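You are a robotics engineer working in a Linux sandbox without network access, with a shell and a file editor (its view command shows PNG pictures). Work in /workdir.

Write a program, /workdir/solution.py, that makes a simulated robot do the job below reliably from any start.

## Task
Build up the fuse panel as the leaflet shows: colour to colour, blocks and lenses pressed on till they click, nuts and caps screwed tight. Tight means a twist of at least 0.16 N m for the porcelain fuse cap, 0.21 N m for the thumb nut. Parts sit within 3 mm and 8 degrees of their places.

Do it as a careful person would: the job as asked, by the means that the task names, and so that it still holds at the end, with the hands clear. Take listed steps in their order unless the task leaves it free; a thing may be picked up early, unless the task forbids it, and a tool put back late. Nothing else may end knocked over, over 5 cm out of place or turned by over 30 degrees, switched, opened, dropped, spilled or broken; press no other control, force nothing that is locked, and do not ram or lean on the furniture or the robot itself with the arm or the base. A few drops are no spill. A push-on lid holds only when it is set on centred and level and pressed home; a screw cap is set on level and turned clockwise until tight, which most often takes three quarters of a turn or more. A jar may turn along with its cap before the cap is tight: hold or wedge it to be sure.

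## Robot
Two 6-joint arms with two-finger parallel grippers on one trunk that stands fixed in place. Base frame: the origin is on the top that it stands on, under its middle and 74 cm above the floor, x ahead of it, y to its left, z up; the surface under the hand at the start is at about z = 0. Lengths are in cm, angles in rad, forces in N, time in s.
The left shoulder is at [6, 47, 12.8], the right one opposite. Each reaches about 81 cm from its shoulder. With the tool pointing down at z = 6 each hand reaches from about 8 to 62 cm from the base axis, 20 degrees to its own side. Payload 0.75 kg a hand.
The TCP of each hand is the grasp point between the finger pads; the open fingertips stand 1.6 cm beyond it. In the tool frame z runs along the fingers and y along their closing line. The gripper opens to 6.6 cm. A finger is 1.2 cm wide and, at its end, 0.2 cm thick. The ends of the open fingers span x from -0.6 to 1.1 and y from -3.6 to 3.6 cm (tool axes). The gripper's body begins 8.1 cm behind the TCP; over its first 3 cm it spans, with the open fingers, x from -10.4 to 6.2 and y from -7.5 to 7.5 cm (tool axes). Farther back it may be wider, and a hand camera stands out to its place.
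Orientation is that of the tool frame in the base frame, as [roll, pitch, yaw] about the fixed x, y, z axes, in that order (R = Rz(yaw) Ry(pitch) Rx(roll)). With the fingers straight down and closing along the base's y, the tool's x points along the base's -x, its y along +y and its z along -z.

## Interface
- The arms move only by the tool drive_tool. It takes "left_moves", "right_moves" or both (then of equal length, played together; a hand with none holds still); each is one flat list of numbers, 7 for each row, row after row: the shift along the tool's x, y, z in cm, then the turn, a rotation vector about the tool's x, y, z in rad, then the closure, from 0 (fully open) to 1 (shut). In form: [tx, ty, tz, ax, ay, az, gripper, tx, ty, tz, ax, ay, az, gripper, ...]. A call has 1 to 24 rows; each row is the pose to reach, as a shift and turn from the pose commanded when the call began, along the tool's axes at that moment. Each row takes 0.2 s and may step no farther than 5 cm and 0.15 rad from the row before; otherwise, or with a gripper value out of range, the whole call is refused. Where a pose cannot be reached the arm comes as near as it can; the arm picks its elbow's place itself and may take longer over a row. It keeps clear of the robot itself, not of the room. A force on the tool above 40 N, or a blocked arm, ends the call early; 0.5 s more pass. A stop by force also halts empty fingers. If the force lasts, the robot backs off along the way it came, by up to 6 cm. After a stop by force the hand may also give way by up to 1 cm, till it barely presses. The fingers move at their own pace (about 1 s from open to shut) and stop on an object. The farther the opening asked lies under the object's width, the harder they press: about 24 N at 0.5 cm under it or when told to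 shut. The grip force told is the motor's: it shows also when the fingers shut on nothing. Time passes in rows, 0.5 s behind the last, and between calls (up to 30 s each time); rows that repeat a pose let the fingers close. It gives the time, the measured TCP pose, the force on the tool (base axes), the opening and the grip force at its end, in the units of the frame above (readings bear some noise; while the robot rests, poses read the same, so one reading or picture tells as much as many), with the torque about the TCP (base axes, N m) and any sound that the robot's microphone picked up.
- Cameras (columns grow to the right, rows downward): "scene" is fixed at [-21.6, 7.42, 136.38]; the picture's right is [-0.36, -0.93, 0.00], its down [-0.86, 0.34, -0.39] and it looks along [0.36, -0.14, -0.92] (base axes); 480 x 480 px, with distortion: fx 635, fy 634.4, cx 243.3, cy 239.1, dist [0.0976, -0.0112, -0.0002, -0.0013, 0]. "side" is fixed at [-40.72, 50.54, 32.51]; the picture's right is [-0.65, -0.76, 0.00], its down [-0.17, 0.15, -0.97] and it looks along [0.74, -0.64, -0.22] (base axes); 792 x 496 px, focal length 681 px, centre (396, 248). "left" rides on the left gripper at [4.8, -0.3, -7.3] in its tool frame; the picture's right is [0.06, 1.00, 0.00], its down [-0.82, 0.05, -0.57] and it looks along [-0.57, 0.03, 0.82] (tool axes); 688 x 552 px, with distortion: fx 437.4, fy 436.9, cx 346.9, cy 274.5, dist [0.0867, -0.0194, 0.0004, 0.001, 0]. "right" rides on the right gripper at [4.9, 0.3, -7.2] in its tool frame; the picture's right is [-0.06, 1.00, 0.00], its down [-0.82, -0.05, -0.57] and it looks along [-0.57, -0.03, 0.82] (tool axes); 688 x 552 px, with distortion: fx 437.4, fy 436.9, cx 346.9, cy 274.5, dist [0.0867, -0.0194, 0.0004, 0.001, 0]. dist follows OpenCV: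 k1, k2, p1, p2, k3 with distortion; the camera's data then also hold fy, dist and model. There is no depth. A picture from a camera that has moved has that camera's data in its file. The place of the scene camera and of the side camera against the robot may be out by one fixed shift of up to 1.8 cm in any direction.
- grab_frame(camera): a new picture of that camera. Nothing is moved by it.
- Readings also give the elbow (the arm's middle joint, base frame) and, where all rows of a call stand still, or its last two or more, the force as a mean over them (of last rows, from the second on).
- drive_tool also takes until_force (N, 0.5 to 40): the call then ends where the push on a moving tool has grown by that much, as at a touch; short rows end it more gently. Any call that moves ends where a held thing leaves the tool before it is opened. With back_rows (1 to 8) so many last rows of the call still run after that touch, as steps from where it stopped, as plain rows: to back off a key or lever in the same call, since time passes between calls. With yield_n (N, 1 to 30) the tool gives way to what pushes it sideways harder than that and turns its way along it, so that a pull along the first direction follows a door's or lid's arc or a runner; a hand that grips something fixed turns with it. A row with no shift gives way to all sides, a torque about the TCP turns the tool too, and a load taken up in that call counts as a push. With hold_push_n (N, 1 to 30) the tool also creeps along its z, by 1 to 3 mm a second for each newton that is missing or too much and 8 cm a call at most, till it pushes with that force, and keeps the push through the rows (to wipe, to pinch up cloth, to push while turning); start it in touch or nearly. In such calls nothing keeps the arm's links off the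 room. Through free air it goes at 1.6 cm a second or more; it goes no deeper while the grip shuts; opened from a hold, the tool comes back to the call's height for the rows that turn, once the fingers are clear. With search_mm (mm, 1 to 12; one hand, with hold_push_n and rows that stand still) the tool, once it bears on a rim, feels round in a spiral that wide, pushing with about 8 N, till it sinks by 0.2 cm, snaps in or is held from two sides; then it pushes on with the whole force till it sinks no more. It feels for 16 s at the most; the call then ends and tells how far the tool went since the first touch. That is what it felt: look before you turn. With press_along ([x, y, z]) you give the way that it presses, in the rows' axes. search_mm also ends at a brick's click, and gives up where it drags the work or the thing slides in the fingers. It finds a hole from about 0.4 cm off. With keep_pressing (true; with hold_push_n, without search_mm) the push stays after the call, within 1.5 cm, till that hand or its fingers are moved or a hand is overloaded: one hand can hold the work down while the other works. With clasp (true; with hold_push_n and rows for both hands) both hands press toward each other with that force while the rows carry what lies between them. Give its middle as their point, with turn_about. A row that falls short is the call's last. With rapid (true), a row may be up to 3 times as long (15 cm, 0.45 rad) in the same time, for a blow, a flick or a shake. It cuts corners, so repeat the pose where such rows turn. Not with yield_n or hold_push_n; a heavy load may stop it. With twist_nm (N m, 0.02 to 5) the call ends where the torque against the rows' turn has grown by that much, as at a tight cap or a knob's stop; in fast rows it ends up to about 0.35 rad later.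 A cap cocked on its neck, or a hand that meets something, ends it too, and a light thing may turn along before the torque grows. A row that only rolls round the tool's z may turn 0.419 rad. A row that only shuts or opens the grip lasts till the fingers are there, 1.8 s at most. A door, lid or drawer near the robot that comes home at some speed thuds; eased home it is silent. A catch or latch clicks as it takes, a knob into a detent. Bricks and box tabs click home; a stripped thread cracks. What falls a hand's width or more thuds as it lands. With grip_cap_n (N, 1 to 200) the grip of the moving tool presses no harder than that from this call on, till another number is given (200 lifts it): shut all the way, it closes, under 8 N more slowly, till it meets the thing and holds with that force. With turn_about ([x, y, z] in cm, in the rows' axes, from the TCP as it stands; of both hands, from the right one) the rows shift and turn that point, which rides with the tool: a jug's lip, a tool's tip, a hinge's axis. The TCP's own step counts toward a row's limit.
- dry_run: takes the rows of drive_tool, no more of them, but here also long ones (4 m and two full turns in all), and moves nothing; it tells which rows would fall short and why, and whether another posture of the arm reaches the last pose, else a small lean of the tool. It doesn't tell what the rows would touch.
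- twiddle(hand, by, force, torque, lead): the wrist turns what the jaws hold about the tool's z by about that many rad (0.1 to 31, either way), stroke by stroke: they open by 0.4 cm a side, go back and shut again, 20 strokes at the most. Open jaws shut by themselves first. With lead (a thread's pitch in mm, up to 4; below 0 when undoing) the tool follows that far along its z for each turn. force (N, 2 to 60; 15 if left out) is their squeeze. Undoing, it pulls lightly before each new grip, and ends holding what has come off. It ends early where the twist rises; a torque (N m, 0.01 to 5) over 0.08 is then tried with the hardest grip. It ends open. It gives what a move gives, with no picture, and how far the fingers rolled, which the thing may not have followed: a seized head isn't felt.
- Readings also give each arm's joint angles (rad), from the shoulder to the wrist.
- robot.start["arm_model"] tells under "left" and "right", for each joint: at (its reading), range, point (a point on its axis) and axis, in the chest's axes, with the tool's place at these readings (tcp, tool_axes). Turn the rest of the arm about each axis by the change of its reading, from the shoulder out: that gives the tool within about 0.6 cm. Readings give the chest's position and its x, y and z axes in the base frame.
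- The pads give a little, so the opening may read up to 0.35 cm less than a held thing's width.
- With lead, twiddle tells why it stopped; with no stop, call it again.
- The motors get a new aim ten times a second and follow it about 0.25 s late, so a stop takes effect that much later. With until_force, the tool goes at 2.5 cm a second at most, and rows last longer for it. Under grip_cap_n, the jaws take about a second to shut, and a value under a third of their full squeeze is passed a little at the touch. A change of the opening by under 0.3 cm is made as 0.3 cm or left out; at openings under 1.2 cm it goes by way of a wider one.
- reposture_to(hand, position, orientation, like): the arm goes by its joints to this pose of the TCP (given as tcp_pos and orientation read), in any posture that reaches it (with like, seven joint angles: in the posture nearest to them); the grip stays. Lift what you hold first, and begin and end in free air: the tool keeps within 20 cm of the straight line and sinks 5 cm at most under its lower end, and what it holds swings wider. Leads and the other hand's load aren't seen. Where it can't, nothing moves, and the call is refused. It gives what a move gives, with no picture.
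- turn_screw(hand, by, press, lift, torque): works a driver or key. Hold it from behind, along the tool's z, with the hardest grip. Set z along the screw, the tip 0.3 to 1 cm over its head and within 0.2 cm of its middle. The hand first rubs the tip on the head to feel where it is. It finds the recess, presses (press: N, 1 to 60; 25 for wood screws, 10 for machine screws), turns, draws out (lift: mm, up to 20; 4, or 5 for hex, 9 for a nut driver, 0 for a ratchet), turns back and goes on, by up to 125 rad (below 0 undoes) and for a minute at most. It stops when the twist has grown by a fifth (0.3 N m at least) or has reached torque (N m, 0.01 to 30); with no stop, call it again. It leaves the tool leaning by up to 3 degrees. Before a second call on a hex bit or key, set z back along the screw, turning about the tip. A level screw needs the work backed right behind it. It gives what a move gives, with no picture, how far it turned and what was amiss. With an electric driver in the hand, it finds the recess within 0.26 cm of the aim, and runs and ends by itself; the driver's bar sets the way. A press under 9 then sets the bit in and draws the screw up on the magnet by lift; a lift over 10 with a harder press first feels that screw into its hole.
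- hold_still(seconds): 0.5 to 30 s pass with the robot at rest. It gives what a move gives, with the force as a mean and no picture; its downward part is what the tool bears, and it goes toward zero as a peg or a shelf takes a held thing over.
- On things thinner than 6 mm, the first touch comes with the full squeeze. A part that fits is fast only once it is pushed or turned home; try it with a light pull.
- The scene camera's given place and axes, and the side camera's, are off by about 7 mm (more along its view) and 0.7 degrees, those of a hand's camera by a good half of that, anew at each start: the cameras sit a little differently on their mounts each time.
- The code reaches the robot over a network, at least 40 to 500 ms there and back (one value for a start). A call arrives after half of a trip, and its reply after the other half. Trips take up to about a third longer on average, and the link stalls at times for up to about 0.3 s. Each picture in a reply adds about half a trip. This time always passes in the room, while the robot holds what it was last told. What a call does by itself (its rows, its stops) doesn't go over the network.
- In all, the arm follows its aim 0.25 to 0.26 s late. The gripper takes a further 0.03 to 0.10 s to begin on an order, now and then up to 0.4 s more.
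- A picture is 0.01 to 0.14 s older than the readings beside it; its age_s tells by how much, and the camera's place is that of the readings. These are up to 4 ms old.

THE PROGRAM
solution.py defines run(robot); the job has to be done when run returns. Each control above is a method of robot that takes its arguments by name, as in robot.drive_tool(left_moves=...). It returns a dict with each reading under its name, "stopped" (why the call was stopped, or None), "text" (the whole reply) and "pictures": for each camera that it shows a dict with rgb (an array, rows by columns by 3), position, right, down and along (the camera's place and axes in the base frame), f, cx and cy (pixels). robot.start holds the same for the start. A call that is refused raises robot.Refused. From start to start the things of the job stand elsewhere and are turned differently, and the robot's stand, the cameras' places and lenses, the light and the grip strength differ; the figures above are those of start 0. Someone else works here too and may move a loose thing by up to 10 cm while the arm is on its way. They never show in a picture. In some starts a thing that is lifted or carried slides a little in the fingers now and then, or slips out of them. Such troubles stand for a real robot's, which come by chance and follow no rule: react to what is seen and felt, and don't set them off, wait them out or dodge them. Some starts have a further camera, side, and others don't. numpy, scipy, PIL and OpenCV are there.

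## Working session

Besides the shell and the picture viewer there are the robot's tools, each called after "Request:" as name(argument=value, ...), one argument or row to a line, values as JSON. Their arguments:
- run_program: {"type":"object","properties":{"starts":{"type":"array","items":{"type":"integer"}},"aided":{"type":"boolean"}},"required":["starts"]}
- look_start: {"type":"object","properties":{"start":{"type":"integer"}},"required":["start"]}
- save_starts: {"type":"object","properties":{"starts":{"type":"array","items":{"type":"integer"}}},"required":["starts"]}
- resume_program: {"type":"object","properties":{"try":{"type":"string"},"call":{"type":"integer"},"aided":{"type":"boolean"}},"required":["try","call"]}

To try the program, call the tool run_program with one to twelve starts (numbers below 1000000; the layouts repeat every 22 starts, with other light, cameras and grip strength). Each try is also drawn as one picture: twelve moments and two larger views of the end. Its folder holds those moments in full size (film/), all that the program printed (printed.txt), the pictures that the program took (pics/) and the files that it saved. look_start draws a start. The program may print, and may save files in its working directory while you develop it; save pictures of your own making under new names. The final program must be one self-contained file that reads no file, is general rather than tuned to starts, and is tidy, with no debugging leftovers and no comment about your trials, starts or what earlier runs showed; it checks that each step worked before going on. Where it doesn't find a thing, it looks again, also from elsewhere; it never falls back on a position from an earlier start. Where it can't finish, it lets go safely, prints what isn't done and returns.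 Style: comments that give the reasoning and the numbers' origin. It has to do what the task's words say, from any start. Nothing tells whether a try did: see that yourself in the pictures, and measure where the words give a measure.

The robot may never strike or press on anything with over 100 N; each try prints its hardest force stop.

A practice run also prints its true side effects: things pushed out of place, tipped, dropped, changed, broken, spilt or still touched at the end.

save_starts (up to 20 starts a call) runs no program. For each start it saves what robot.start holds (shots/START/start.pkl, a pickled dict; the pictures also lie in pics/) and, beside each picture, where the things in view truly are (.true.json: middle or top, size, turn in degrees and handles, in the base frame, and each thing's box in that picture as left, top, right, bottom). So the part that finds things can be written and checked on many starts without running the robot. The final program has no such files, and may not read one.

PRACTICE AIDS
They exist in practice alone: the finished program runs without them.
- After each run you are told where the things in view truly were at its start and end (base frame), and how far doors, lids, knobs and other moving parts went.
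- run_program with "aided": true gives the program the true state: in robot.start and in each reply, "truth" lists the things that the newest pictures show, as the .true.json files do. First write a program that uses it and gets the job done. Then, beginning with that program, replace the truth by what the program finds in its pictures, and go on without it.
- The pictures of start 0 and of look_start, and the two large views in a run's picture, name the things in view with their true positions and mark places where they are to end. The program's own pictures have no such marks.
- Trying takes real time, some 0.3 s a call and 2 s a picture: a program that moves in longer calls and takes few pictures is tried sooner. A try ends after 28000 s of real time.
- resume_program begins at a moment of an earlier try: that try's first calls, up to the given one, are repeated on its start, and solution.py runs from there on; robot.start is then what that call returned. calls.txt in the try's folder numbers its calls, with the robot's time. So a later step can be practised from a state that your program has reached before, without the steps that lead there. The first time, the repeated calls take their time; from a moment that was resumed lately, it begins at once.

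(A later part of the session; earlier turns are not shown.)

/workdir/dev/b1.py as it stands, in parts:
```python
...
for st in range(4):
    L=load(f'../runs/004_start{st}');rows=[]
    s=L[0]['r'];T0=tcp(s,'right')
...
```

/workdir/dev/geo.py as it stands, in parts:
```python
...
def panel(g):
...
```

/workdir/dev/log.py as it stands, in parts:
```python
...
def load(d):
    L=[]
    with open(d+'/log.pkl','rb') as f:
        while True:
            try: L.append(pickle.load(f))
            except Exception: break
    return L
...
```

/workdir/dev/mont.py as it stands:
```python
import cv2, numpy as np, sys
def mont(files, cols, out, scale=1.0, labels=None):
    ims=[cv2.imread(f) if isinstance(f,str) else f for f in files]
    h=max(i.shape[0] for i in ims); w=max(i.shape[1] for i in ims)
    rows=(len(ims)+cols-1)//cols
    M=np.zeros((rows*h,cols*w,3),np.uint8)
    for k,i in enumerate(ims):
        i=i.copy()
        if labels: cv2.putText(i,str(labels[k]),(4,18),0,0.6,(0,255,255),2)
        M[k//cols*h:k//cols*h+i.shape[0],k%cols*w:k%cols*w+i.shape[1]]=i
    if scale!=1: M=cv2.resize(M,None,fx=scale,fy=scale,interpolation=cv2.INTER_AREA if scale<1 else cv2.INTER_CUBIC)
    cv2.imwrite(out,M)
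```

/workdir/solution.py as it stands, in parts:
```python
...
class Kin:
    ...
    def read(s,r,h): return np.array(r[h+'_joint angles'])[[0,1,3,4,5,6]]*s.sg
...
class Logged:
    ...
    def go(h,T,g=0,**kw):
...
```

```bash
cd /workdir/dev; python3 - <<'E'
import pickle,numpy as np
g=pickle.load(open('g2.pkl','rb'));print({k:round(float(v),3) for k,v in g.items()})
from log import *
L=load('../runs/004_start0')
e=[e for e in L if e['name']=='grab_frame'][1]
print({k:v for k,v in e['r']['pictures']['right'].items() if k!='jpg'})
print({k:v for k,v in L[3]['r'].items() if k not in('text','truth')})
E
cat ba.py | head -60; cat ../runs/004_start0/calls.txt | head -12
```

```text
{'bz': 1.2, 'sy': 3.007, 'sx': 6.5, 'sw': 5.153, 'sd': 5.141, 'sz': 2.809, 'sr': 0.2, 'nr': 1.654, 'nz': 3.817, 'fr': 1.25, 'fz': 2.6, 'lx': 6.5, 'ly': -4.198, 'lr': 0.71, 'lz': 4.173, 'br': 0.541, 'b1': 4.957, 'b2': 5.279, 'btr': 0.391, 'tx': 10.8, 'ty': -4.202, 'tr': 0.804, 'tz': 3.727, 'ur': 0.389, 'uz': 5.765, 'px': 10.806, 'py': 6.264, 'pr': 0.397, 'pz': 3.717, 'cx': 10.82, 'cy': 2.61, 'cw': 1.425, 'cl': 4.6, 'kw': 2.198, 'kl': 5.301, 'kz': 1.795, 'kt': 0.277, 'ct': 0.3, 'hx': 6.5, 'hy': 3.03, 'hr': 2.3, 'ro': 2.787, 'ri': 2.4, 'ry': -1.0, 'rl': 17.5, 'rw': 0.8, 'rz': 1.7, 'h2': 0.835, 'h3': 0.471, 'hlx': 6.5, 'hly': -4.2, 'htx': 10.804, 'hty': -4.2, 'bf': 0.8, 'BX': 25.912, 'BY': 13.556}
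{'position': array([ 16.62, -15.05,  27.78]), 'right': array([ 0.0473,  0.9987, -0.0153]), 'down': array([ 0.8137, -0.0296,  0.5805]), 'along': array([ 0.5794, -0.0398, -0.8141]), 'f': 437.4, 'cx': 346.9, 'cy': 274.5, 'fy': 436.9, 'dist': array([ 0.0867, -0.0194,  0.0004,  0.001 ,  0.    ]), 'model': 'radial', 'age_s': 0.038}
{'stopped': None, 'clock': 5.0, 'left_tcp_pos': [30.28, 34.98, 24.79], 'left_orientation': [-3.133, -0.005, -3.142], 'left_force': [3.9, -1.8, 2.0], 'left_torque': [0.06, 0.09, 0.05], 'left_width': 6.61, 'left_finger_force': 0.2, 'left_joint angles': [0.452, -0.29, 0.0, 1.81, 0.01, 1.621, 0.452], 'left_elbow': [3.4, 48.31, 43.31], 'right_tcp_pos': [28.22, -14.82, 24.93], 'right_orientation': [-3.124, 0.0, -3.136], 'right_force': [-2.6, -5.1, -3.1], 'right_torque': [-0.05, 0.04, 0.08], 'right_width': 6.61, 'right_finger_force': 0.0, 'right_joint angles': [0.97, 0.122, 0.0, 1.346, -0.009, 1.689, 0.965], 'right_elbow': [11.4, -39.11, 41.89], "right joints allow a turn about the tool's z of": [2.094, -4.014], 'chest position': [0.0, 0.02, 12.79], 'chest axes': [[1.0, 0.0, 0.0], [0.0, 1.0, 0.0], [0.0, 0.0, 1.0]], 'pictures': {}}
from geo import *; from log import *; from mont import *
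import pickle
def views(d,hand='right',n=None):
    L=load(d);V=[];r=None
    for e in L[1:]:
        if e['name']=='drive_tool': r=e['r']
        if e['name']=='note': cmd=e['kw'].get('cmd')
        if hand in e['r']['pictures']:
            c=e['r']['pictures'][hand];v=View(c,rgb(c));v.r=r;v.cmd=cmd;del v.img;V.append(v)
    V=V[:n]
    fm=np.percentile([v.rgb.max(2) for v in V[:45]],85,axis=0)<70
    fm=cv2.dilate(fm.astype(np.uint8),np.ones((9,9),np.uint8))>0
    for v in V: v.hidden|=fm;v.img=cv2.GaussianBlur(v.rgb,(0,0),.7).astype(np.float32)
    return L,V
def truth(L,name):
    t=[t for t in L[0]['r']['truth'] if t['name']==name][0]
    return pose(Rz(np.radians(t['yaw'])),[*t['centre'][:2],0])
def bundle(V,Ms,build,g,keys,sched):
    for R,sig in sched:
        m=build(g);dm=[]
        for k in keys:
            m2=build({**g,k:g[k]+.01});dm.append(np.concatenate([(a[0]-b[0])/.01 for a,b in zip(m2,m)]))
        dm=np.array(dm);base=np.cumsum([0]+[len(a[0]) for a in m])
        A=np.eye(len(keys))*30;b=np.zeros(len(keys));keep=[];tot=[]
        for i,v in enumerate(V):
            M=Ms[i];S=outline(v,m,M,5)
            if S is None or len(S['P'])<50: keep.append(None);continue
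            sc,off=scores(v,S,R);w=sc*np.exp(-off**2/(2*sig*sig));w/=w.sum(1,keepdims=True)+.08
            W=w.sum(1);r=(w*off).sum(1)/(W+1e-9);Pc=S['P']@M[:3,:3].T+M[:3,3];J=jac(v,Pc,S['n'])
            D=dm[:,base[S['sid']]+S['k0']]*(1-S['a'][:,None])+dm[:,base[S['sid']]+S['k1']]*S['a'][:,None]
            Jg=np.einsum('kni,ni->nk',D,J[:,:3]@M[:3,:3])
            H=J.T@(J*W[:,None])+np.diag([1,1,1,400,400,400]);B=J.T@(Jg*W[:,None]);c=J.T@(W*r);Hi=np.linalg.inv(H)
            A+=Jg.T@(Jg*W[:,None])-B.T@Hi@B;b+=Jg.T@(W*r)-B.T@Hi@c;keep.append((Hi,B,c));tot.append((W.mean(),np.sqrt((W*r*r).sum()/W.sum())))
        x=np.linalg.solve(A,b)
        for k,d in zip(keys,x): g[k]+=d
        for i,kp in enumerate(keep):
            if kp: Ms[i]=step(kp[0]@(kp[2]-kp[1]@x))@Ms[i]
    print(np.mean(tot,0),{k:round(float(g[k]),2) for k in keys})
    return g
if __name__=='__main__':
    L,V=views('../runs/004_start0',n=46);g=dict(G0);g.update(sx=6.5,tx=10.8,lx=6.8)
    TP=truth(L,'fuse panel');m=panel(g)
    Ms=[fit(v,m,coarse(v,m,inv(v.T)@TP))[0] for v in V]
    keys=list(G0)[:list(G0).index('ct')];keys=[k for k in keys if k not in('fr','fz')]
    for it in range(3):
        g=bundle(V,Ms,panel,g,keys,[(14,6)]*3+[(8,3)]*4+[(4,1.5)]*4 if it<2 else [(4,1.)]*6)
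        m=panel(g);F=[fit(v,m,M) for v,M in zip(V,Ms)];Ms=[f[0] for f in F]
    mont([draw(V[i],F[i][1]) for i in(0,3,7,10,12,15)],3,'../v/m1.png',scale=.96)
    TC=truth(L,'cover plate');m=cover(g);g.update(hx=g['sx'],hy=g['sy'],hlx=g['lx'],hly=g['ly'],htx=g['tx'],hty=g['ty'])
    idx=[i for i,v in enumerate(V) if (lambda S:S is not None and len(S['P'])>180)(outline(v,cover(g),Ms[i]@inv(TP)@TC))]
    V2=[V[i] for i in idx];m=cover(g);M2=[fit(V[i],m,Ms[i]@inv(TP)@TC)[0] for i in idx];print(len(idx))
    for it in range(3):
        g=bundle(V2,M2,cover,g,['ct','hx','hy','ro','ri','h2','h3','hlx','hly','htx','hty'],[(14,6)]*3+[(8,3)]*4+[(4,1.5)]*4)
        m=cover(g);F=[fit(v,m,M) for v,M in zip(V2,M2)];M2=[f[0] for f in F]
    mont([draw(V2[i],F[i][1]) for i in range(6)],3,'../v/m2.png',scale=.96)
    pickle.dump(g,open('g.pkl','wb'))
1 2.9 s drive_tool
2 5.0 s drive_tool
3 5.2 s grab_frame
4 6.4 s drive_tool
5 6.6 s grab_frame
6 10.0 s drive_tool
7 10.2 s grab_frame
8 14.7 s drive_tool
9 15.8 s drive_tool
10 16.0 s grab_frame
11 17.8 s drive_tool
12 18.0 s grab_frame
```

```bash
cd /workdir; python3 - <<'E'
import sys; sys.path.insert(0,'dev')
from mont import *
import glob
fs=sorted(glob.glob('runs/004_start0/pics/*_right.png'))[-9:]
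ims=[(255*(cv2.imread(f)/255.)**.6).astype(np.uint8) for f in (fs[1],fs[3],fs[5],fs[6])]
side=[f for f in sorted(glob.glob('shots/*/pics/000_side.png'))][:2]
mont(ims+[cv2.imread(f)[:,:688] for f in side],3,'v/m1.png',scale=.8)
E
```

```text
(no output)
```

View /workdir/v/m1.png

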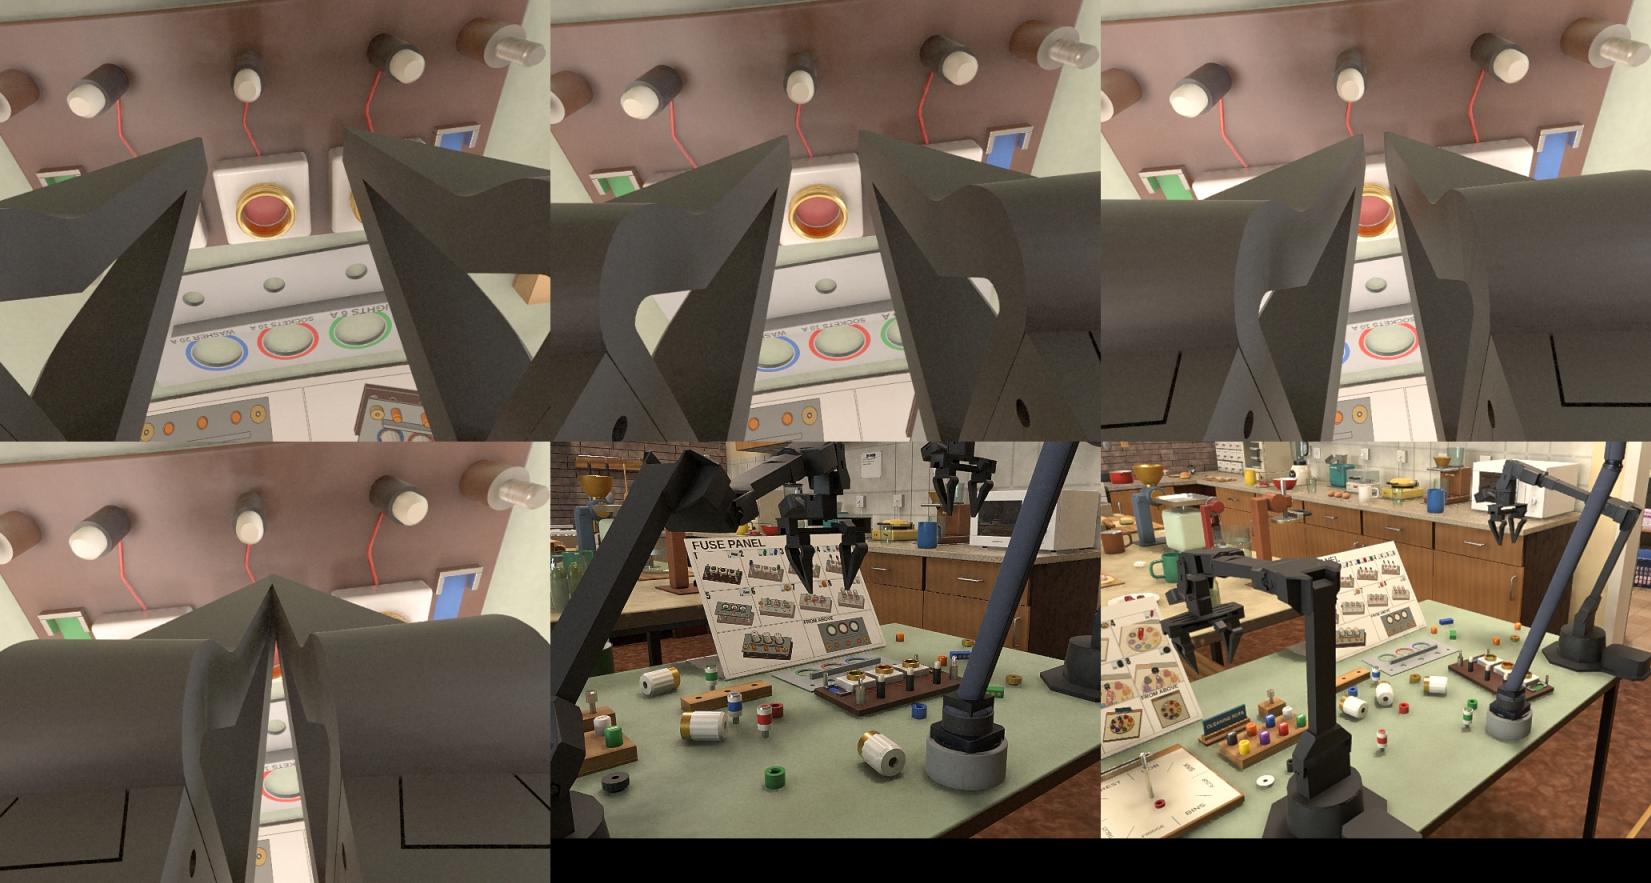

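```bash
mkdir -p /workdir/src; cd /workdir/src
cat > s1_geometry.py <<'E'
from collections import namedtuple
from dataclasses import dataclass, field
from functools import lru_cache
from itertools import combinations, product

import cv2
import numpy as np
from scipy.optimize import least_squares
from scipy.spatial.transform import Rotation

cv2.setNumThreads(1)


class Trouble(Exception):
    """A step did not work out; the message says which."""


# ---------------------------------------------------------------- geometry
# Poses are 4 x 4 matrices; lengths are in cm, angles in rad.

X, Y, Z = np.eye(3)
norm = np.linalg.norm


def rot_x(a):
    c, s = np.cos(a), np.sin(a)
    return np.array([[1, 0, 0], [0, c, -s], [0, s, c]])


def rot_y(a):
    c, s = np.cos(a), np.sin(a)
    return np.array([[c, 0, s], [0, 1, 0], [-s, 0, c]])


def rot_z(a):
    c, s = np.cos(a), np.sin(a)
    return np.array([[c, -s, 0], [s, c, 0], [0, 0, 1]])


def rot(vector):
    return cv2.Rodrigues(np.array(vector, float))[0]


def rotvec(R):
    return Rotation.from_matrix(R).as_rotvec()


def pose(R=np.eye(3), p=(0, 0, 0)):
    T = np.eye(4)
    T[:3, :3], T[:3, 3] = R, p
    return T


def shift(x=0., y=0., z=0.):
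    return pose(p=(x, y, z))


def inv(T):
    return pose(T[:3, :3].T, -T[:3, :3].T @ T[:3, 3])


def apply(T, points):
    return np.asarray(points) @ T[:3, :3].T + T[:3, 3]


def nudged(T, step):
    """T shifted by step[:3] and turned about its own origin by step[3:], in the outer axes."""
    return pose(rot(step[3:]) @ T[:3, :3], T[:3, 3] + step[:3])


def difference(T, origin):
    """The step that nudges origin to T."""
    return np.r_[T[:3, 3] - origin[:3, 3], rotvec(T[:3, :3] @ origin[:3, :3].T)]


def angle_between(a, b):
    return np.arccos(np.clip(a @ b / norm(a) / norm(b), -1, 1))


def swing(a, b):
    """The smallest rotation that takes the direction a to the direction b."""
    axis = np.cross(a, b)
    return rot(axis / max(norm(axis), 1e-9) * angle_between(a, b))


def yaw_of(T):
    return np.arctan2(T[1, 0], T[0, 0])


def wrap(a):
    return (a + np.pi) % (2 * np.pi) - np.pi


DOWN = np.diag([-1., 1., -1.])      # fingers straight down, closing along y


# -------------------------------------------------------------- kinematics
# Link lengths and joint ranges are those of robot.start["arm_model"]. Of its
# seven joints the third never moves; the other six are a waist, a shoulder,
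# an elbow and a spherical wrist.

UPPER_ARM = np.array([5.955, 0., 30.])
FOREARM = 30.
HAND = 19.975
# Inside the true ranges by a margin for the readings' errors. The elbow is
# kept bent and the wrist on one side of its singularity, so that every pose
# has one posture and straight joint paths join all postures.
JOINT_LOW = np.array([-2.9, -1.7, .5, -1.9, .35, -2.93])
JOINT_HIGH = np.array([2.9, 1.15, 2.95, 1.9, 2.12, 2.93])


def links(shoulder, q):
    """Elbow, wrist, the six joint axes and the tool's pose at the joint angles q."""
    waist = rot_z(q[0])
    upper = waist @ rot_y(q[1])
    fore = upper @ rot_y(q[2])
    rolled = fore @ rot_z(q[3])
    tool = rolled @ rot_y(q[4]) @ rot_z(q[5])
    elbow = shoulder + upper @ UPPER_ARM
    wrist = elbow + FOREARM * fore[:, 2]
    axes = np.array([Z, waist[:, 1], waist[:, 1], fore[:, 2], rolled[:, 1], tool[:, 2]])
    return elbow, wrist, axes, pose(tool, wrist + HAND * tool[:, 2])


def forward(shoulder, q):
    return links(shoulder, q)[3]


def inverse(shoulder, T):
    """The joint angles for the tool pose T, or None beyond the arm's length."""
    x, y, z = T[:3, 3] - HAND * T[:3, 2] - shoulder
    upper, crook = norm(UPPER_ARM), np.arctan2(UPPER_ARM[0], UPPER_ARM[2])
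    cosine = (x * x + y * y + z * z - upper ** 2 - FOREARM ** 2) / (2 * upper * FOREARM)
    if abs(cosine) > 1:
        return None
    bend = np.arccos(cosine)
    q0, q2 = np.arctan2(y, x), bend + crook
    q1 = np.arctan2(np.hypot(x, y), z) - crook - np.arctan2(FOREARM * np.sin(bend),
                                                            upper + FOREARM * cosine)
    W = (rot_z(q0) @ rot_y(q1 + q2)).T @ T[:3, :3]
    return np.array([q0, q1, q2, np.arctan2(W[1, 2], W[0, 2]),
                     np.arccos(np.clip(W[2, 2], -1, 1)), np.arctan2(W[2, 1], -W[2, 0])])


def jacobian(shoulder, q, point):
    """Shift of a point that rides on the tool, and the tool's turn, per rad of each joint."""
    elbow, wrist, axes, _ = links(shoulder, q)
    pivots = np.array([shoulder, shoulder, elbow, wrist, wrist, wrist])
    return np.r_[np.cross(axes, point - pivots).T, axes.T]


def weight_torque(shoulder, q):
    """Torque (N m) of the arm's own weight about each joint, for links of about 0.75 kg."""
    elbow, wrist, axes, tool = links(shoulder, q)
    pivots = np.array([shoulder, shoulder, elbow, wrist, wrist, wrist])
    torque = np.zeros(6)
    for centre, joints in (((shoulder + elbow) / 2, 2), ((elbow + wrist) / 2, 3),
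                           (wrist + 9 * tool[:3, 2], 6)):
        lever = (centre - pivots[:joints]) / 100
        torque[:joints] += 7.3 * (lever[:, 0] * axes[:joints, 1] - lever[:, 1] * axes[:joints, 0])
    return torque
E
cat > s2_models.py <<'E'


# ------------------------------------------------------------------ models
# A model is a list of convex shapes. Dimensions were measured by fitting
# these shapes to hand-camera pictures from many sides.

# layer: higher ones cover lower ones. foot: edges below this z lie in their
# own shadow and are not used. facing: a flat mark that shows to this side only.
Shape = namedtuple('Shape', 'points colour layer foot facing', defaults=(0, -99., None))


def lathe(profile, x=0., y=0., sides=32):
    """Points of a body of revolution with the given (radius, z) profile."""
    a = np.arange(sides) * 2 * np.pi / sides
    return np.concatenate([np.c_[x + r * np.cos(a), y + r * np.sin(a), np.full(sides, z)]
                           for r, z in profile])


def box(x, y, size_x, size_y, bottom, top, rounding=0.):
    signs = np.array(list(product((-1, 1), repeat=3)))
    half = np.array([size_x, size_y, top - bottom]) / 2 - rounding
    corners = signs * half + [x, y, (bottom + top) / 2]
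    if not rounding:
        return corners
    octant = [[np.cos(a) * np.cos(e), np.sin(a) * np.cos(e), np.sin(e)]
              for a in np.radians([0, 30, 60, 90]) for e in np.radians([0, 30, 60])] + [Z]
    return (corners[:, None] + rounding * signs[:, None] * np.array(octant)).reshape(-1, 3)


# The panel's frame: x along the board, y toward the sockets, z = 0 on the table.
BOARD = (26., 13.6, 1.4)
SOCKETS = {'green': (-6.5, 3.), 'red': (0., 3.), 'blue': (6.5, 3.)}
CLIPS = {'blue': (-10.8, 2.6), 'green': (10.8, 2.6)}
LAMPS = [(-6.5, -4.2), (0., -4.2), (6.5, -4.2)]
STUDS = [(-10.8, -4.2), (10.8, -4.2)]
POSTS = [(-10.8, 6.25), (10.8, 6.25)]
NECK_TOP, SPACER_TOP, BULB_TOP, STUD_TOP = 4.01, 3.92, 5.49, 5.96


def bare_panel():
    top = BOARD[2]
    shapes = [Shape(box(0, 0, 25.91, 13.55, 0, top, .08), 'board', 0, 1.)]
    for x, y in SOCKETS.values():
        shapes += [Shape(box(x, y, 5.15, 5.15, top, 3.01, .2), 'white', 2, 2.5),
                   Shape(lathe([(1.65, 3.01), (1.65, 3.91), (1.55, NECK_TOP)], x, y), 'brass', 3),
                   Shape(lathe([(1.35, NECK_TOP)], x, y), 'any', 3)]
    for x, y in LAMPS:
        shapes += [Shape(lathe([(.71, top), (.71, 4.37)], x, y), 'black', 4),
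                   Shape(lathe([(.54, 4.37), (.54, 5.16), (.38, BULB_TOP)], x, y), 'bulb', 4)]
    for colour, (x, y) in CLIPS.items():
        shapes.append(Shape(box(x, y, 1.43, 4.6, top, top), colour, 1))
        for end in (-1, 1):
            shapes += [Shape(box(x, y + end * 2.1, 2.2, 1.1, top, 2.), 'any', 2),
                       Shape(box(x, y + end * 2.51, 2.2, .28, 2., 2.), 'steel', 2.5)]
    for places, radius in ((STUDS, .8), (POSTS, .4)):
        for x, y in places:
            shapes += [Shape(lathe([(radius, top), (radius, SPACER_TOP)], x, y), 'any', 4),
                       Shape(lathe([(radius, SPACER_TOP)], x, y), 'steel', 4)]
    for x, y in STUDS:
        shapes.append(Shape(lathe([(.39, SPACER_TOP), (.39, 5.76), (.24, STUD_TOP)], x, y),
                            'steel', 4))
    return shapes


def finger_shapes(width):
    """The edges of both fingers that the hand's camera sees, in the tool's frame."""
    blade = np.array([[.873, 0, 1.6], [.873, .132, 1.6], [-.13, 0, 1.586],
                      [-2.148, .565, -4], [1.585, 1.782, -2]])
    return [Shape((blade + [0, width / 2, 0]) * [1, side, 1], 'black') for side in (-1, 1)]


def finger_screens(width):
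    """Hulls that cover all of the fingers and their carriages in the hand's picture."""
    blade = [[.873, 0, 1.6], [.873, .132, 1.6], [-.13, 0, 1.586], [-3.05, .82, -6.5], [1.98, 2.7, -4]]
    carriage = [[2.52, .6, -4.2], [2.52, 9, -4.2], [-3.05, 9, -6.5], [-3.05, .82, -6.5]]
    return [(np.array(hull) + [0, width / 2, 0]) * [1, side, 1]
            for hull in (blade, carriage) for side in (-1, 1)]
E
cat > s3_vision.py <<'E'


# ------------------------------------------------------------------ vision
# Things are located by drawing their model into the picture and moving it
# until its outlines lie on colour edges.

# Typical colours, once a picture is balanced so that the table reads as listed.
COLOURS = dict(table=(150, 150, 112), board=(92, 58, 48), white=(205, 178, 155),
               brass=(170, 115, 35), red=(165, 45, 38), green=(55, 115, 48), blue=(48, 68, 128),
               black=(34, 26, 24), bulb=(200, 172, 135), steel=(150, 130, 112),
               grey=(160, 143, 130), orange=(215, 95, 10), nut=(180, 125, 50), any=(0, 0, 0))
COLOUR_INDEX = {name: i for i, name in enumerate(COLOURS)}
ANY = COLOUR_INDEX['any']


def tint(rgb):
    """Two hue coordinates and a brightness, scaled so that 1 is a clear difference."""
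    total = rgb.sum(-1, keepdims=True) + 30
    return np.concatenate([(rgb[..., :1] - rgb[..., 1:2]) / total * 10,
                           (rgb[..., 2:] - rgb[..., 1:2]) / total * 10, np.log(total) * 1.2], -1)


TINTS = tint(np.array(list(COLOURS.values()), np.float32))


@lru_cache(maxsize=2)
def straightening(size, f, fy, cx, cy, distortion):
    lens = np.array([[f, 0, cx], [0, fy, cy], [0, 0, 1]])
    ideal = np.array([[f, 0, cx], [0, f, cy], [0, 0, 1]])
    return cv2.initUndistortRectifyMap(lens, np.array(distortion), None, ideal, size, cv2.CV_32FC1)


def camera_pose(picture):
    return pose(np.array([picture[k] for k in ('right', 'down', 'along')]).T, picture['position'])


class View:
    """A hand camera's picture, freed of distortion, with the arm's readings at the time."""

    def __init__(self, arm, picture):
        self.arm, self.joints, self.width = arm, arm.joints, arm.width
        self.read = camera_pose(picture) @ inv(arm.given_mount)
        self.f, self.centre = picture['f'], np.array([picture['cx'], picture['cy']])
        self.size = picture['rgb'].shape[1::-1]
        maps = straightening(self.size, self.f, picture.get('fy', self.f), *self.centre,
                             tuple(picture.get('dist', np.zeros(5))))
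        rgb = cv2.remap(picture['rgb'], *maps, cv2.INTER_CUBIC, borderMode=cv2.BORDER_REPLICATE)
        self.rgb = cv2.GaussianBlur(rgb, (0, 0), .7)
        self.rim = (np.minimum(*maps) < 1) | (maps[0] > self.size[0] - 2) | (maps[1] > self.size[1] - 2)
        self.gain = np.ones(3, np.float32)
        self.refresh()

    def refresh(self):
        """Work out the camera's place and what the fingers hide from the arm's calibration."""
        self.tool = self.arm.corrected(self.read, self.joints)
        self.camera = self.tool @ self.arm.mount
        hidden = self.rim.astype(np.uint8)
        for hull in finger_screens(self.width):
            uv = self.pixels(apply(inv(self.arm.mount), hull))
            cv2.fillConvexPoly(hidden, cv2.convexHull(np.round(uv).astype(np.int32)), 1)
        margin = 7 if self.arm.calibrated else 41
        self.hidden = cv2.dilate(hidden, np.ones((margin, margin), np.uint8)) > 0

    def pixels(self, in_camera):
        return in_camera[..., :2] / np.maximum(in_camera[..., 2:], .5) * self.f + self.centre

    def project(self, points):
        return self.pixels(apply(inv(self.camera), points))

    def inside(self, uv, margin=0):
        return ((uv >= margin) & (uv <= np.array(self.size) - 1 - margin)).all(-1)

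    def sees(self, points):
        uv = self.project(np.atleast_2d(points))
        ok = self.inside(uv)
        u, v = np.round(uv[ok]).astype(int).T
        ok[ok] = ~self.hidden[v, u]
        return ok

    def ground(self, uv, z):
        """Where the rays through the pixels uv meet the height z."""
        uv = np.asarray(uv, float)
        rays = np.concatenate([(uv - self.centre) / self.f, np.ones_like(uv[..., :1])], -1)
        rays = rays @ self.camera[:3, :3].T
        eye = self.camera[:3, 3]
        return eye + rays * (z - eye[2]) / np.minimum(rays[..., 2:], -1e-3)

    def sample(self, uv):
        uv = uv.astype(np.float32)
        return self.gain * cv2.remap(self.rgb, uv[..., 0], uv[..., 1], cv2.INTER_LINEAR,
                                     borderMode=cv2.BORDER_REPLICATE)


def paint(view, model, to_camera):
    """Draw the shapes back to front: the picture of their indices, and their silhouettes."""
    eye = inv(to_camera)[:3, 3]

    def nearness(i):
        points = model[i].points
        low, high = points.min(0), points.max(0)
        return (model[i].layer, -round(norm((low + high)[:2] / 2 - eye[:2]), 2),
                -max(low[2] - eye[2], eye[2] - high[2], 0), i)

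    labels = np.full(view.size[::-1], -1, np.int16)
    silhouettes = []
    for i in sorted(range(len(model)), key=nearness):
        shape = model[i]
        if shape.facing is not None and (eye - shape.points[0]) @ shape.facing <= 0:
            continue
        points = apply(to_camera, shape.points)
        uv = view.pixels(points)
        if points[:, 2].min() < 1 or (uv.max(0) < 0).any() or (uv.min(0) > view.size).any():
            continue
        hull = cv2.convexHull(uv.astype(np.float32), returnPoints=False)[:, 0]
        cv2.fillConvexPoly(labels, np.round(uv[hull] * 16).astype(np.int32), i, shift=4)
        hull = np.r_[hull, hull[0]]
        silhouettes.append((i, shape.points[hull], uv[hull], points[hull, 2]))
    return labels, silhouettes


# Sample points on a model's visible outlines, with the colours expected on both sides.
Outline = namedtuple('Outline', 'points uv normals inner outer shape')


def outline(view, model, to_camera, behind='table', spacing=6., hidden=None):
    labels, silhouettes = paint(view, model, to_camera)
    if not silhouettes:
        return None
    rank = np.full(len(model) + 1, -1)
    points, normals, shape = [], [], []
    for order, (i, corners, uv, depth) in enumerate(silhouettes):
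        rank[i] = order
        edges = np.diff(uv, axis=0)
        lengths = np.hypot(*edges.T) + 1e-9
        ends = np.r_[0, np.cumsum(lengths)]
        along = np.arange(spacing / 2, ends[-1], spacing)
        k = np.searchsorted(ends, along) - 1
        part = (along - ends[k]) / lengths[k]
        part = (part * depth[k] / (part * depth[k] + (1 - part) * depth[k + 1]))[:, None]
        points.append(corners[k] * (1 - part) + corners[k + 1] * part)
        normals.append(edges[k, ::-1] * [1, -1] / lengths[k, None])
        shape.append(np.full(len(k), i))
    points, normals, shape = map(np.concatenate, (points, normals, shape))
    uv = view.pixels(apply(to_camera, points))
    ok = view.inside(uv, 4) & (points[:, 2] > np.array([s.foot for s in model])[shape])
    points, normals, shape, uv = points[ok], normals[ok], shape[ok], uv[ok]

    def beside(picture, distance):
        u, v = np.round(uv + distance * normals).astype(int).T
        return picture[v, u]

    colour = np.array([COLOUR_INDEX[s.colour] for s in model] + [COLOUR_INDEX[behind]])
    beyond = beside(labels, 2.5)
    inner, outer = colour[shape], colour[beyond]
    ok = (beside(labels, -2) == shape) & (rank[beyond] < rank[shape])
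    ok &= (inner != outer) & (inner != ANY) & ~beside(view.hidden if hidden is None else hidden, 0)
    if ok.sum() < 10:
        return None
    return Outline(points[ok], uv[ok], normals[ok], inner[ok], outer[ok], shape[ok])


def edge_scores(view, line, reach):
    """For each sample, how well each place along its normal looks like the expected edge."""
    steps = np.arange(-reach - 3, reach + 4)
    places = line.uv[:, None] + steps[:, None] * line.normals[:, None]
    aside = 1.2 * line.normals[:, None, ::-1] * [1, -1]
    profile = (view.sample(places + aside) + view.sample(places - aside)) / 2
    tints = tint(profile)
    inner, outer = (tints[:, :-6] + tints[:, 1:-5]) / 2, (tints[:, 6:] + tints[:, 5:-1]) / 2
    slope = norm(profile[:, 2:] - profile[:, :-2], axis=2)
    before, here, after = slope[:, 1:-3], slope[:, 2:-2], slope[:, 3:-1]
    summit = np.clip((before - after) / (2 * np.minimum(before - 2 * here + after, -1e-3)), -.5, .5)
    want_inner, want_outer = TINTS[line.inner][:, None], TINTS[line.outer][:, None]
    unknown = (line.outer == ANY)[:, None]
    miss_inner = ((inner - want_inner) ** 2).sum(2)
    miss_outer = np.where(unknown, .5, ((outer - want_outer) ** 2).sum(2))
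    change = np.where(unknown[..., None], outer - inner, want_outer - want_inner)
    contrast = ((outer - inner) * change).sum(2) / ((change ** 2).sum(2) + 1e-6)
    score = np.clip(2 * contrast, 0, 1) / (1 + miss_inner / 1.5) / (1 + miss_outer / 1.5)
    return score * here / (here + 8) * ((here >= before) & (here > after)), steps[3:-3] + summit


# quality: the share of the outline that lies on a fitting edge, 0.75 to 0.9 at best.
# information: the inverse covariance of the pose that the edges alone give.
Fit = namedtuple('Fit', 'pose quality count information')


def fit(view, model, guess, spread, reaches=(24, 10, 4), camera=None, start=None, **drawing):
    """Fit a model's pose to the picture, drawn toward the guess as its spread says."""
    camera = view.camera if camera is None else camera
    prior = np.diag(1 / np.square(spread))
    T = guess if start is None else start
    for reach in reaches:
        line = outline(view, model, inv(camera) @ T, **drawing)
        if line is None:
            return Fit(T, 0., 0, np.zeros((6, 6)))
        score, offset = edge_scores(view, line, reach)
        best = np.argsort(-score, 1)[:, :3]
        score = np.take_along_axis(score, best, 1)
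        edges = (line.uv * line.normals).sum(1)[:, None] + np.take_along_axis(offset, best, 1)
        # Each sample weighs its three best edges; the tolerance narrows as the model settles.
        for tolerance in np.geomspace(reach / 2, max(reach / 10, .7), 7):
            levers = line.points @ T[:3, :3].T
            seen = apply(inv(camera), levers + T[:3, 3])
            miss = edges - (view.pixels(seen) * line.normals).sum(1)[:, None]
            weights = score * np.exp(-miss ** 2 / (2 * tolerance ** 2))
            weights /= weights.sum(1, keepdims=True) + .08
            depth = seen[:, 2:]
            pull = np.c_[line.normals, -(line.normals * seen[:, :2]).sum(1, keepdims=True) / depth]
            pull = (pull * view.f / depth) @ camera[:3, :3].T
            J = np.c_[pull, np.cross(levers, pull)] / (2 * tolerance)
            information = J.T @ (J * weights.sum(1, keepdims=True))
            gradient = J.T @ (weights * miss).sum(1) / (2 * tolerance)
            T = nudged(T, np.linalg.solve(information + prior,
                                          gradient + prior @ difference(guess, T)))
    return Fit(T, weights.sum(1).mean(), len(weights), information)


def scan(view, model, guess, reach=60, turns=(-.1, -.05, 0, .05, .1), camera=None, **drawing):
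    """The best of many shifts and turns of a model across the picture, as a start for fit."""
    camera = view.camera if camera is None else camera
    shifts = np.mgrid[-reach:reach + 1:3, -reach:reach + 1:3].reshape(2, -1).T
    best_score, best = 0, guess
    for turn in turns:
        turned = nudged(guess, np.r_[0, 0, 0, turn * camera[:3, 2]])
        line = outline(view, model, inv(camera) @ turned, spacing=10, **drawing)
        if line is None:
            continue
        score = edge_scores(view, line, int(reach * 1.42) + 2)[0].astype(np.float32)
        score = cv2.blur(cv2.dilate(score, np.ones((1, 5), np.uint8)), (5, 1))
        column = np.round(shifts @ line.normals.T).astype(int) + score.shape[1] // 2
        total = score[np.arange(len(score)), column].mean(1)
        if total.max() > best_score:
            u, v = shifts[total.argmax()] / view.f
            best_score, best = total.max(), camera @ pose(rot([-v, u, 0])) @ inv(camera) @ turned
    return best
E
cat > s4_arm.py <<'E'


# -------------------------------------------------------------------- arms

# Friction holds each joint until the command leads it by about this much (rad).
DEAD_BAND = np.array([.0055, .008, .009, .0022, .0022, .007])
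FULL_WIDTH = 6.6


def read_pose(reply, hand):
    roll, pitch, yaw = reply[hand + '_orientation']
    return pose(rot_z(yaw) @ rot_y(pitch) @ rot_x(roll), reply[hand + '_tcp_pos'])


class Arm:
    """One arm, addressed by true poses: it allows for the readings' errors and for friction."""

    def __init__(self, robot, hand):
        self.robot, self.hand = robot, hand
        self.shoulder = np.array([6., 47. if hand == 'left' else -47., 12.8])
        self.signs = np.array([-1, 1, 1, -1, 1, -1]) if hand == 'left' else np.ones(6)
        self.take(robot.start)
        self.given_mount = inv(self.read) @ camera_pose(robot.start['pictures'][hand])
        self.mount = self.given_mount
        self.offset, self.flex = np.zeros(6), np.zeros(6)
        self.calibrated = False
        self.play = np.zeros(6)         # how far the command leads each joint
        self.opening = FULL_WIDTH       # the opening last asked for

    def take(self, reply):
        self.reply = reply
        self.read = read_pose(reply, self.hand)
        self.joints = np.delete(reply[self.hand + '_joint angles'], 2) * self.signs
        self.width = reply[self.hand + '_width']

    def error(self, q):
        """By how much the true joint angles exceed the readings."""
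        return self.offset + self.flex * weight_torque(self.shoulder, q)

    def corrected(self, read, joints):
        return (read @ inv(forward(self.shoulder, joints))
                @ forward(self.shoulder, joints + self.error(joints)))

    @property
    def tool(self):
        return self.corrected(self.read, self.joints)

    @property
    def posture(self):
        q = inverse(self.shoulder, self.tool)
        return self.joints + self.error(self.joints) if q is None else q

    def solve(self, T):
        """The true joint angles for a tool pose, or None if it is out of range."""
        q = inverse(self.shoulder, T)
        if q is None:
            return None
        reading = q - self.offset
        return q if (reading > JOINT_LOW).all() and (reading < JOINT_HIGH).all() else None

    def look(self):
        picture = self.robot.grab_frame(camera=self.hand)['pictures'][self.hand]
        return View(self, picture)

    def rows(self, start, commands):
        """Rows for drive_tool through the commanded joint angles."""
        origin = inv(forward(self.shoulder, start))
        rows = []
        for q in commands:
            step = origin @ forward(self.shoulder, q)
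            rows += [*step[:3, 3], *rotvec(step[:3, :3]), 1 - self.opening / FULL_WIDTH]
        return {self.hand + '_moves': [float(number) for number in rows]}

    def strides(self, path):
        """Each step of a joint path in rows: a row may go 5 cm and turn 0.15 rad."""
        poses = [forward(self.shoulder, q) for q in path]
        steps = np.array([difference(b, a) for a, b in zip(poses, poses[1:])])
        return np.maximum(norm(steps[:, :3], axis=1) / 4.8, norm(steps[:, 3:], axis=1) / .144)

    def follow(self, path, speed=.85, **options):
        """Go through true joint angles at a share of the top speed, easing in and out."""
        here, play = self.posture, self.play
        path = np.array([here, *path])
        distance = np.r_[0, np.cumsum(self.strides(path) + 1e-6)]
        count = int(distance[-1] / speed + min(1.5, 4 * distance[-1])) + 1
        ramp = np.minimum(np.minimum(np.arange(count) + 1, np.arange(count, 0, -1) * .8), 2)
        marks = np.cumsum(ramp) / ramp.sum() * distance[-1]
        stations = np.array([np.interp(marks, distance, joint) for joint in path.T]).T
        commands = [here - self.error(here) + play]
        turning_point = here
        for q in stations:
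            # The command leads each joint by its dead band, the way it has to go.
            moving = abs(q - turning_point) > .0006
            play = np.where(moving, DEAD_BAND * np.sign(q - turning_point), play)
            turning_point = np.where(moving, q, turning_point)
            command = q - self.error(q) + play
            pieces = int(self.strides([commands[-1], command])[0]) + 1
            commands += list(np.linspace(commands[-1], command, pieces + 1)[1:])
        # At most 20 rows a call keep its whole turn under half a revolution.
        for first in range(0, len(commands) - 1, 20):
            rows = self.rows(commands[first], commands[first + 1:first + 21])
            self.take(self.robot.drive_tool(**rows, **options))
            if self.reply['stopped']:
                break
        # After a short move, what a joint fell short by still lies in its play.
        small = abs(path - here).max(0) < .03
        self.play = np.clip(play + small * (path[-1] - self.posture), -DEAD_BAND, DEAD_BAND)
        return self.reply

    def line(self, start, end):
        """Joint angles along the straight line between two poses, or None if out of range."""
        step = difference(end, start)
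        count = int(max(norm(step[:3]), 15 * norm(step[3:]))) + 1
        path = [self.solve(nudged(start, step * (i + 1) / count)) for i in range(count)]
        return None if any(q is None for q in path) else path

    def slide(self, T, speed=.5, **options):
        path = self.line(self.tool, T)
        if path is None:
            raise Trouble(f'the {self.hand} arm cannot reach that far')
        return self.follow(path, speed, **options)

    def set_opening(self, opening, **options):
        self.opening = float(np.clip(opening, 0, FULL_WIDTH))
        rows = self.rows(self.joints, [self.joints])
        self.take(self.robot.drive_tool(**rows, **options))

    def calibrate(self, finger_views, sightings, panel, panel_spread):
        """Find the joints' offsets and flex and the camera's mount; returns the panel's pose.

        sightings are (view, camera pose assumed, fit of the panel in it).
        """
        fingers = []
        for view in finger_views:
            model = finger_shapes(view.width)
            drawing = dict(camera=self.given_mount, behind='any', hidden=view.rim)
            start = scan(view, model, np.eye(4), 42, (-.02, .02), **drawing)
            found = fit(view, model, np.eye(4), [.5, .5, .5, .015, .015, .015], (16, 8, 4, 3),
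                        start=start, **drawing)
            if found.quality > .4:
                fingers.append(found)

        def whitening(information, floor):
            covariance = np.linalg.inv(information + 1e-3 * np.eye(6)) + floor
            return np.linalg.cholesky(np.linalg.inv(covariance)).T

        finger_floor = np.diag(np.square([.01] * 3 + [.001] * 3)) * len(fingers)
        finger_weights = [whitening(found.information, finger_floor) for found in fingers]
        weights = []
        for view, _, found in sightings:
            # The arm's own scatter, 0.3 mm and 0.1 degrees at the hand, as it shows at the panel.
            lever = np.eye(6)
            lever[:3, 3:] = np.cross(np.eye(3), found.pose[:3, 3] - view.tool[:3, 3]).T
            scatter = lever @ np.diag(np.square([.03] * 3 + [.002] * 3)) @ lever.T
            weights.append(whitening(found.information, scatter))
        usual = np.r_[np.zeros(6), 0, 0, 0, -.01, -.01, 0, np.zeros(12)]
        spread = np.r_[[.02] * 3, [.05] * 3, 1e-6, .001, .001, .004, .004, 1e-6,
                       [.4] * 3, [.01] * 3, panel_spread]

        def misses(x):
            x = usual + x * spread
            self.offset, self.flex = x[:6], x[6:12]
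            self.mount, place = nudged(self.given_mount, x[12:18]), nudged(panel, x[18:])
            rows = [weight @ difference(self.given_mount @ inv(self.mount), found.pose)
                    for found, weight in zip(fingers, finger_weights)]
            for (view, assumed, found), weight in zip(sightings, weights):
                camera = self.corrected(view.read, view.joints) @ self.mount
                rows.append(weight @ difference(assumed @ inv(camera) @ place, found.pose))
            return np.concatenate(rows), place

        x = least_squares(lambda x: np.r_[misses(x)[0], x], np.zeros(24), loss='soft_l1',
                          f_scale=2, max_nfev=15).x
        self.scatter, place = misses(x)
        self.calibrated = True
        return place
E
cat > ../dev/build.py <<'E'
import sys,glob,os
os.chdir('/workdir')
core=''.join(open(f).read() for f in sorted(glob.glob('src/s*.py')))
open('dev/sol.py','w').write(core)
if len(sys.argv)>1:
    extra=''.join('\n\n'+open('dev/'+f).read() for f in sys.argv[1:] if f!='final')
    open('solution.py','w').write(core+extra)
E
cd ../dev; python3 build.py
cat > c1.py <<'E'
from sol import *; from log import load,rgb; from mont import mont
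import time
np.set_printoptions(precision=2,suppress=True,linewidth=190)
class Fake:
    def __init__(s,L):
        s.start=L[0]['r']
def replay(d):
    L=load(d);R=Fake(L);A={h:Arm(R,h) for h in('left','right')};V=[];note={}
    for e in L[1:]:
        if 'left_width' in e['r']:
            for a in A.values(): a.take(e['r'])
        if e['name']=='note': note=e['kw']
        if e['name']=='grab_frame' and e['kw']['camera'] in A:
            h=e['kw']['camera'];c=dict(e['r']['pictures'][h]);c['rgb']=rgb(c);v=View(A[h],c);v.n=e['n'];v.note=note;v.truth=e['r'].get('truth');V.append(v)
    return L,A,V
def tpose(t): return pose(rot_z(np.radians(t['yaw'])),[*t['centre'][:2],0])
if __name__=='__main__':
  for st in range(4):
    L,A,V=replay(f'../runs/004_start{st}');a=A['right'];V=[v for v in V if v.arm is a][:46]
    TP=tpose([t for t in L[0]['r']['truth'] if t['name']=='fuse panel'][0]);m=bare_panel();t0=time.time()
    S=[]
    for v in V:
        f=fit(v,m,TP,[3,3,3,.1,.1,.1],start=scan(v,m,TP))
        if f.quality>.6 and f.count>120: S.append((v,v.camera,f))
    t1=time.time()
    P=a.calibrate(V[:4],S[:10],TP,[2,2,.02,.001,.001,.1]);t2=time.time()
    print(st,len(S),'t',t1-t0,t2-t1,'off',np.degrees(a.offset),'flex',a.flex*1000,'mount',a.mount[:3,3],'panel',difference(P,TP),'sc',a.scatter.std())
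    E=[]
    for v,c,f in S[10:]:
        v.refresh();g=fit(v,m,P,[3,3,3,.1,.1,.1]);E.append(np.r_[10*(g.pose@inv(P)@v.tool-v.tool)[:3,3],np.degrees(difference(g.pose,P)[3:])])
    print('   test',np.mean(E,0),np.std(E,0))
E
python3 c1.py
```

```text
0 45 t 4.69958758354187 0.9426321983337402 off [-0.07 -0.06 -0.53  1.84 -2.3   3.19] flex [ 0.   -0.32  0.52 -5.32 -0.19  0.  ] mount [ 4.63  0.47 -7.53] panel [ 0.57  0.51 -0.    0.   -0.    0.01] sc 1.990746930191987
   test [-0.08 -0.03  0.03  0.03 -0.09 -0.01] [0.41 0.44 0.24 0.09 0.16 0.05]
1 44 t 4.803128480911255 0.9744644165039062 off [ 0.12 -0.72 -0.02  3.6   0.52  1.91] flex [ 0.    0.31  0.62 -3.44 -8.84  0.  ] mount [ 4.82  0.26 -7.13] panel [-0.82  0.47  0.   -0.   -0.    0.02] sc 2.7874278031661714
   test [ 0.22 -0.12 -0.03 -0.05  0.03  0.04] [0.85 0.88 0.44 0.13 0.13 0.08]
2 46 t 4.991861820220947 0.7588965892791748 off [-0.11  0.28  0.1   0.83  0.09 -1.16] flex [ -0.     0.15  -0.26  -9.43 -10.54  -0.  ] mount [ 5.02  0.26 -7.29] panel [-0.26  0.13  0.    0.    0.   -0.  ] sc 0.6970360648249345
   test [ 0.18 -0.04  0.04 -0.05  0.08 -0.06] [0.49 0.34 0.35 0.1  0.1  0.12]
3 46 t 5.234980344772339 1.070619821548462 off [ 0.13  0.4   0.26  0.94 -0.82 -3.05] flex [-0.   -0.64  0.44 -2.7  -6.94 -0.  ] mount [ 5.43 -0.1  -7.05] panel [-0.13  0.22 -0.    0.    0.    0.01] sc 0.9361320390139918
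   test [ 0.01 -0.03  0.04 -0.01  0.08 -0.02] [0.71 0.65 0.4  0.1  0.14 0.05]
```

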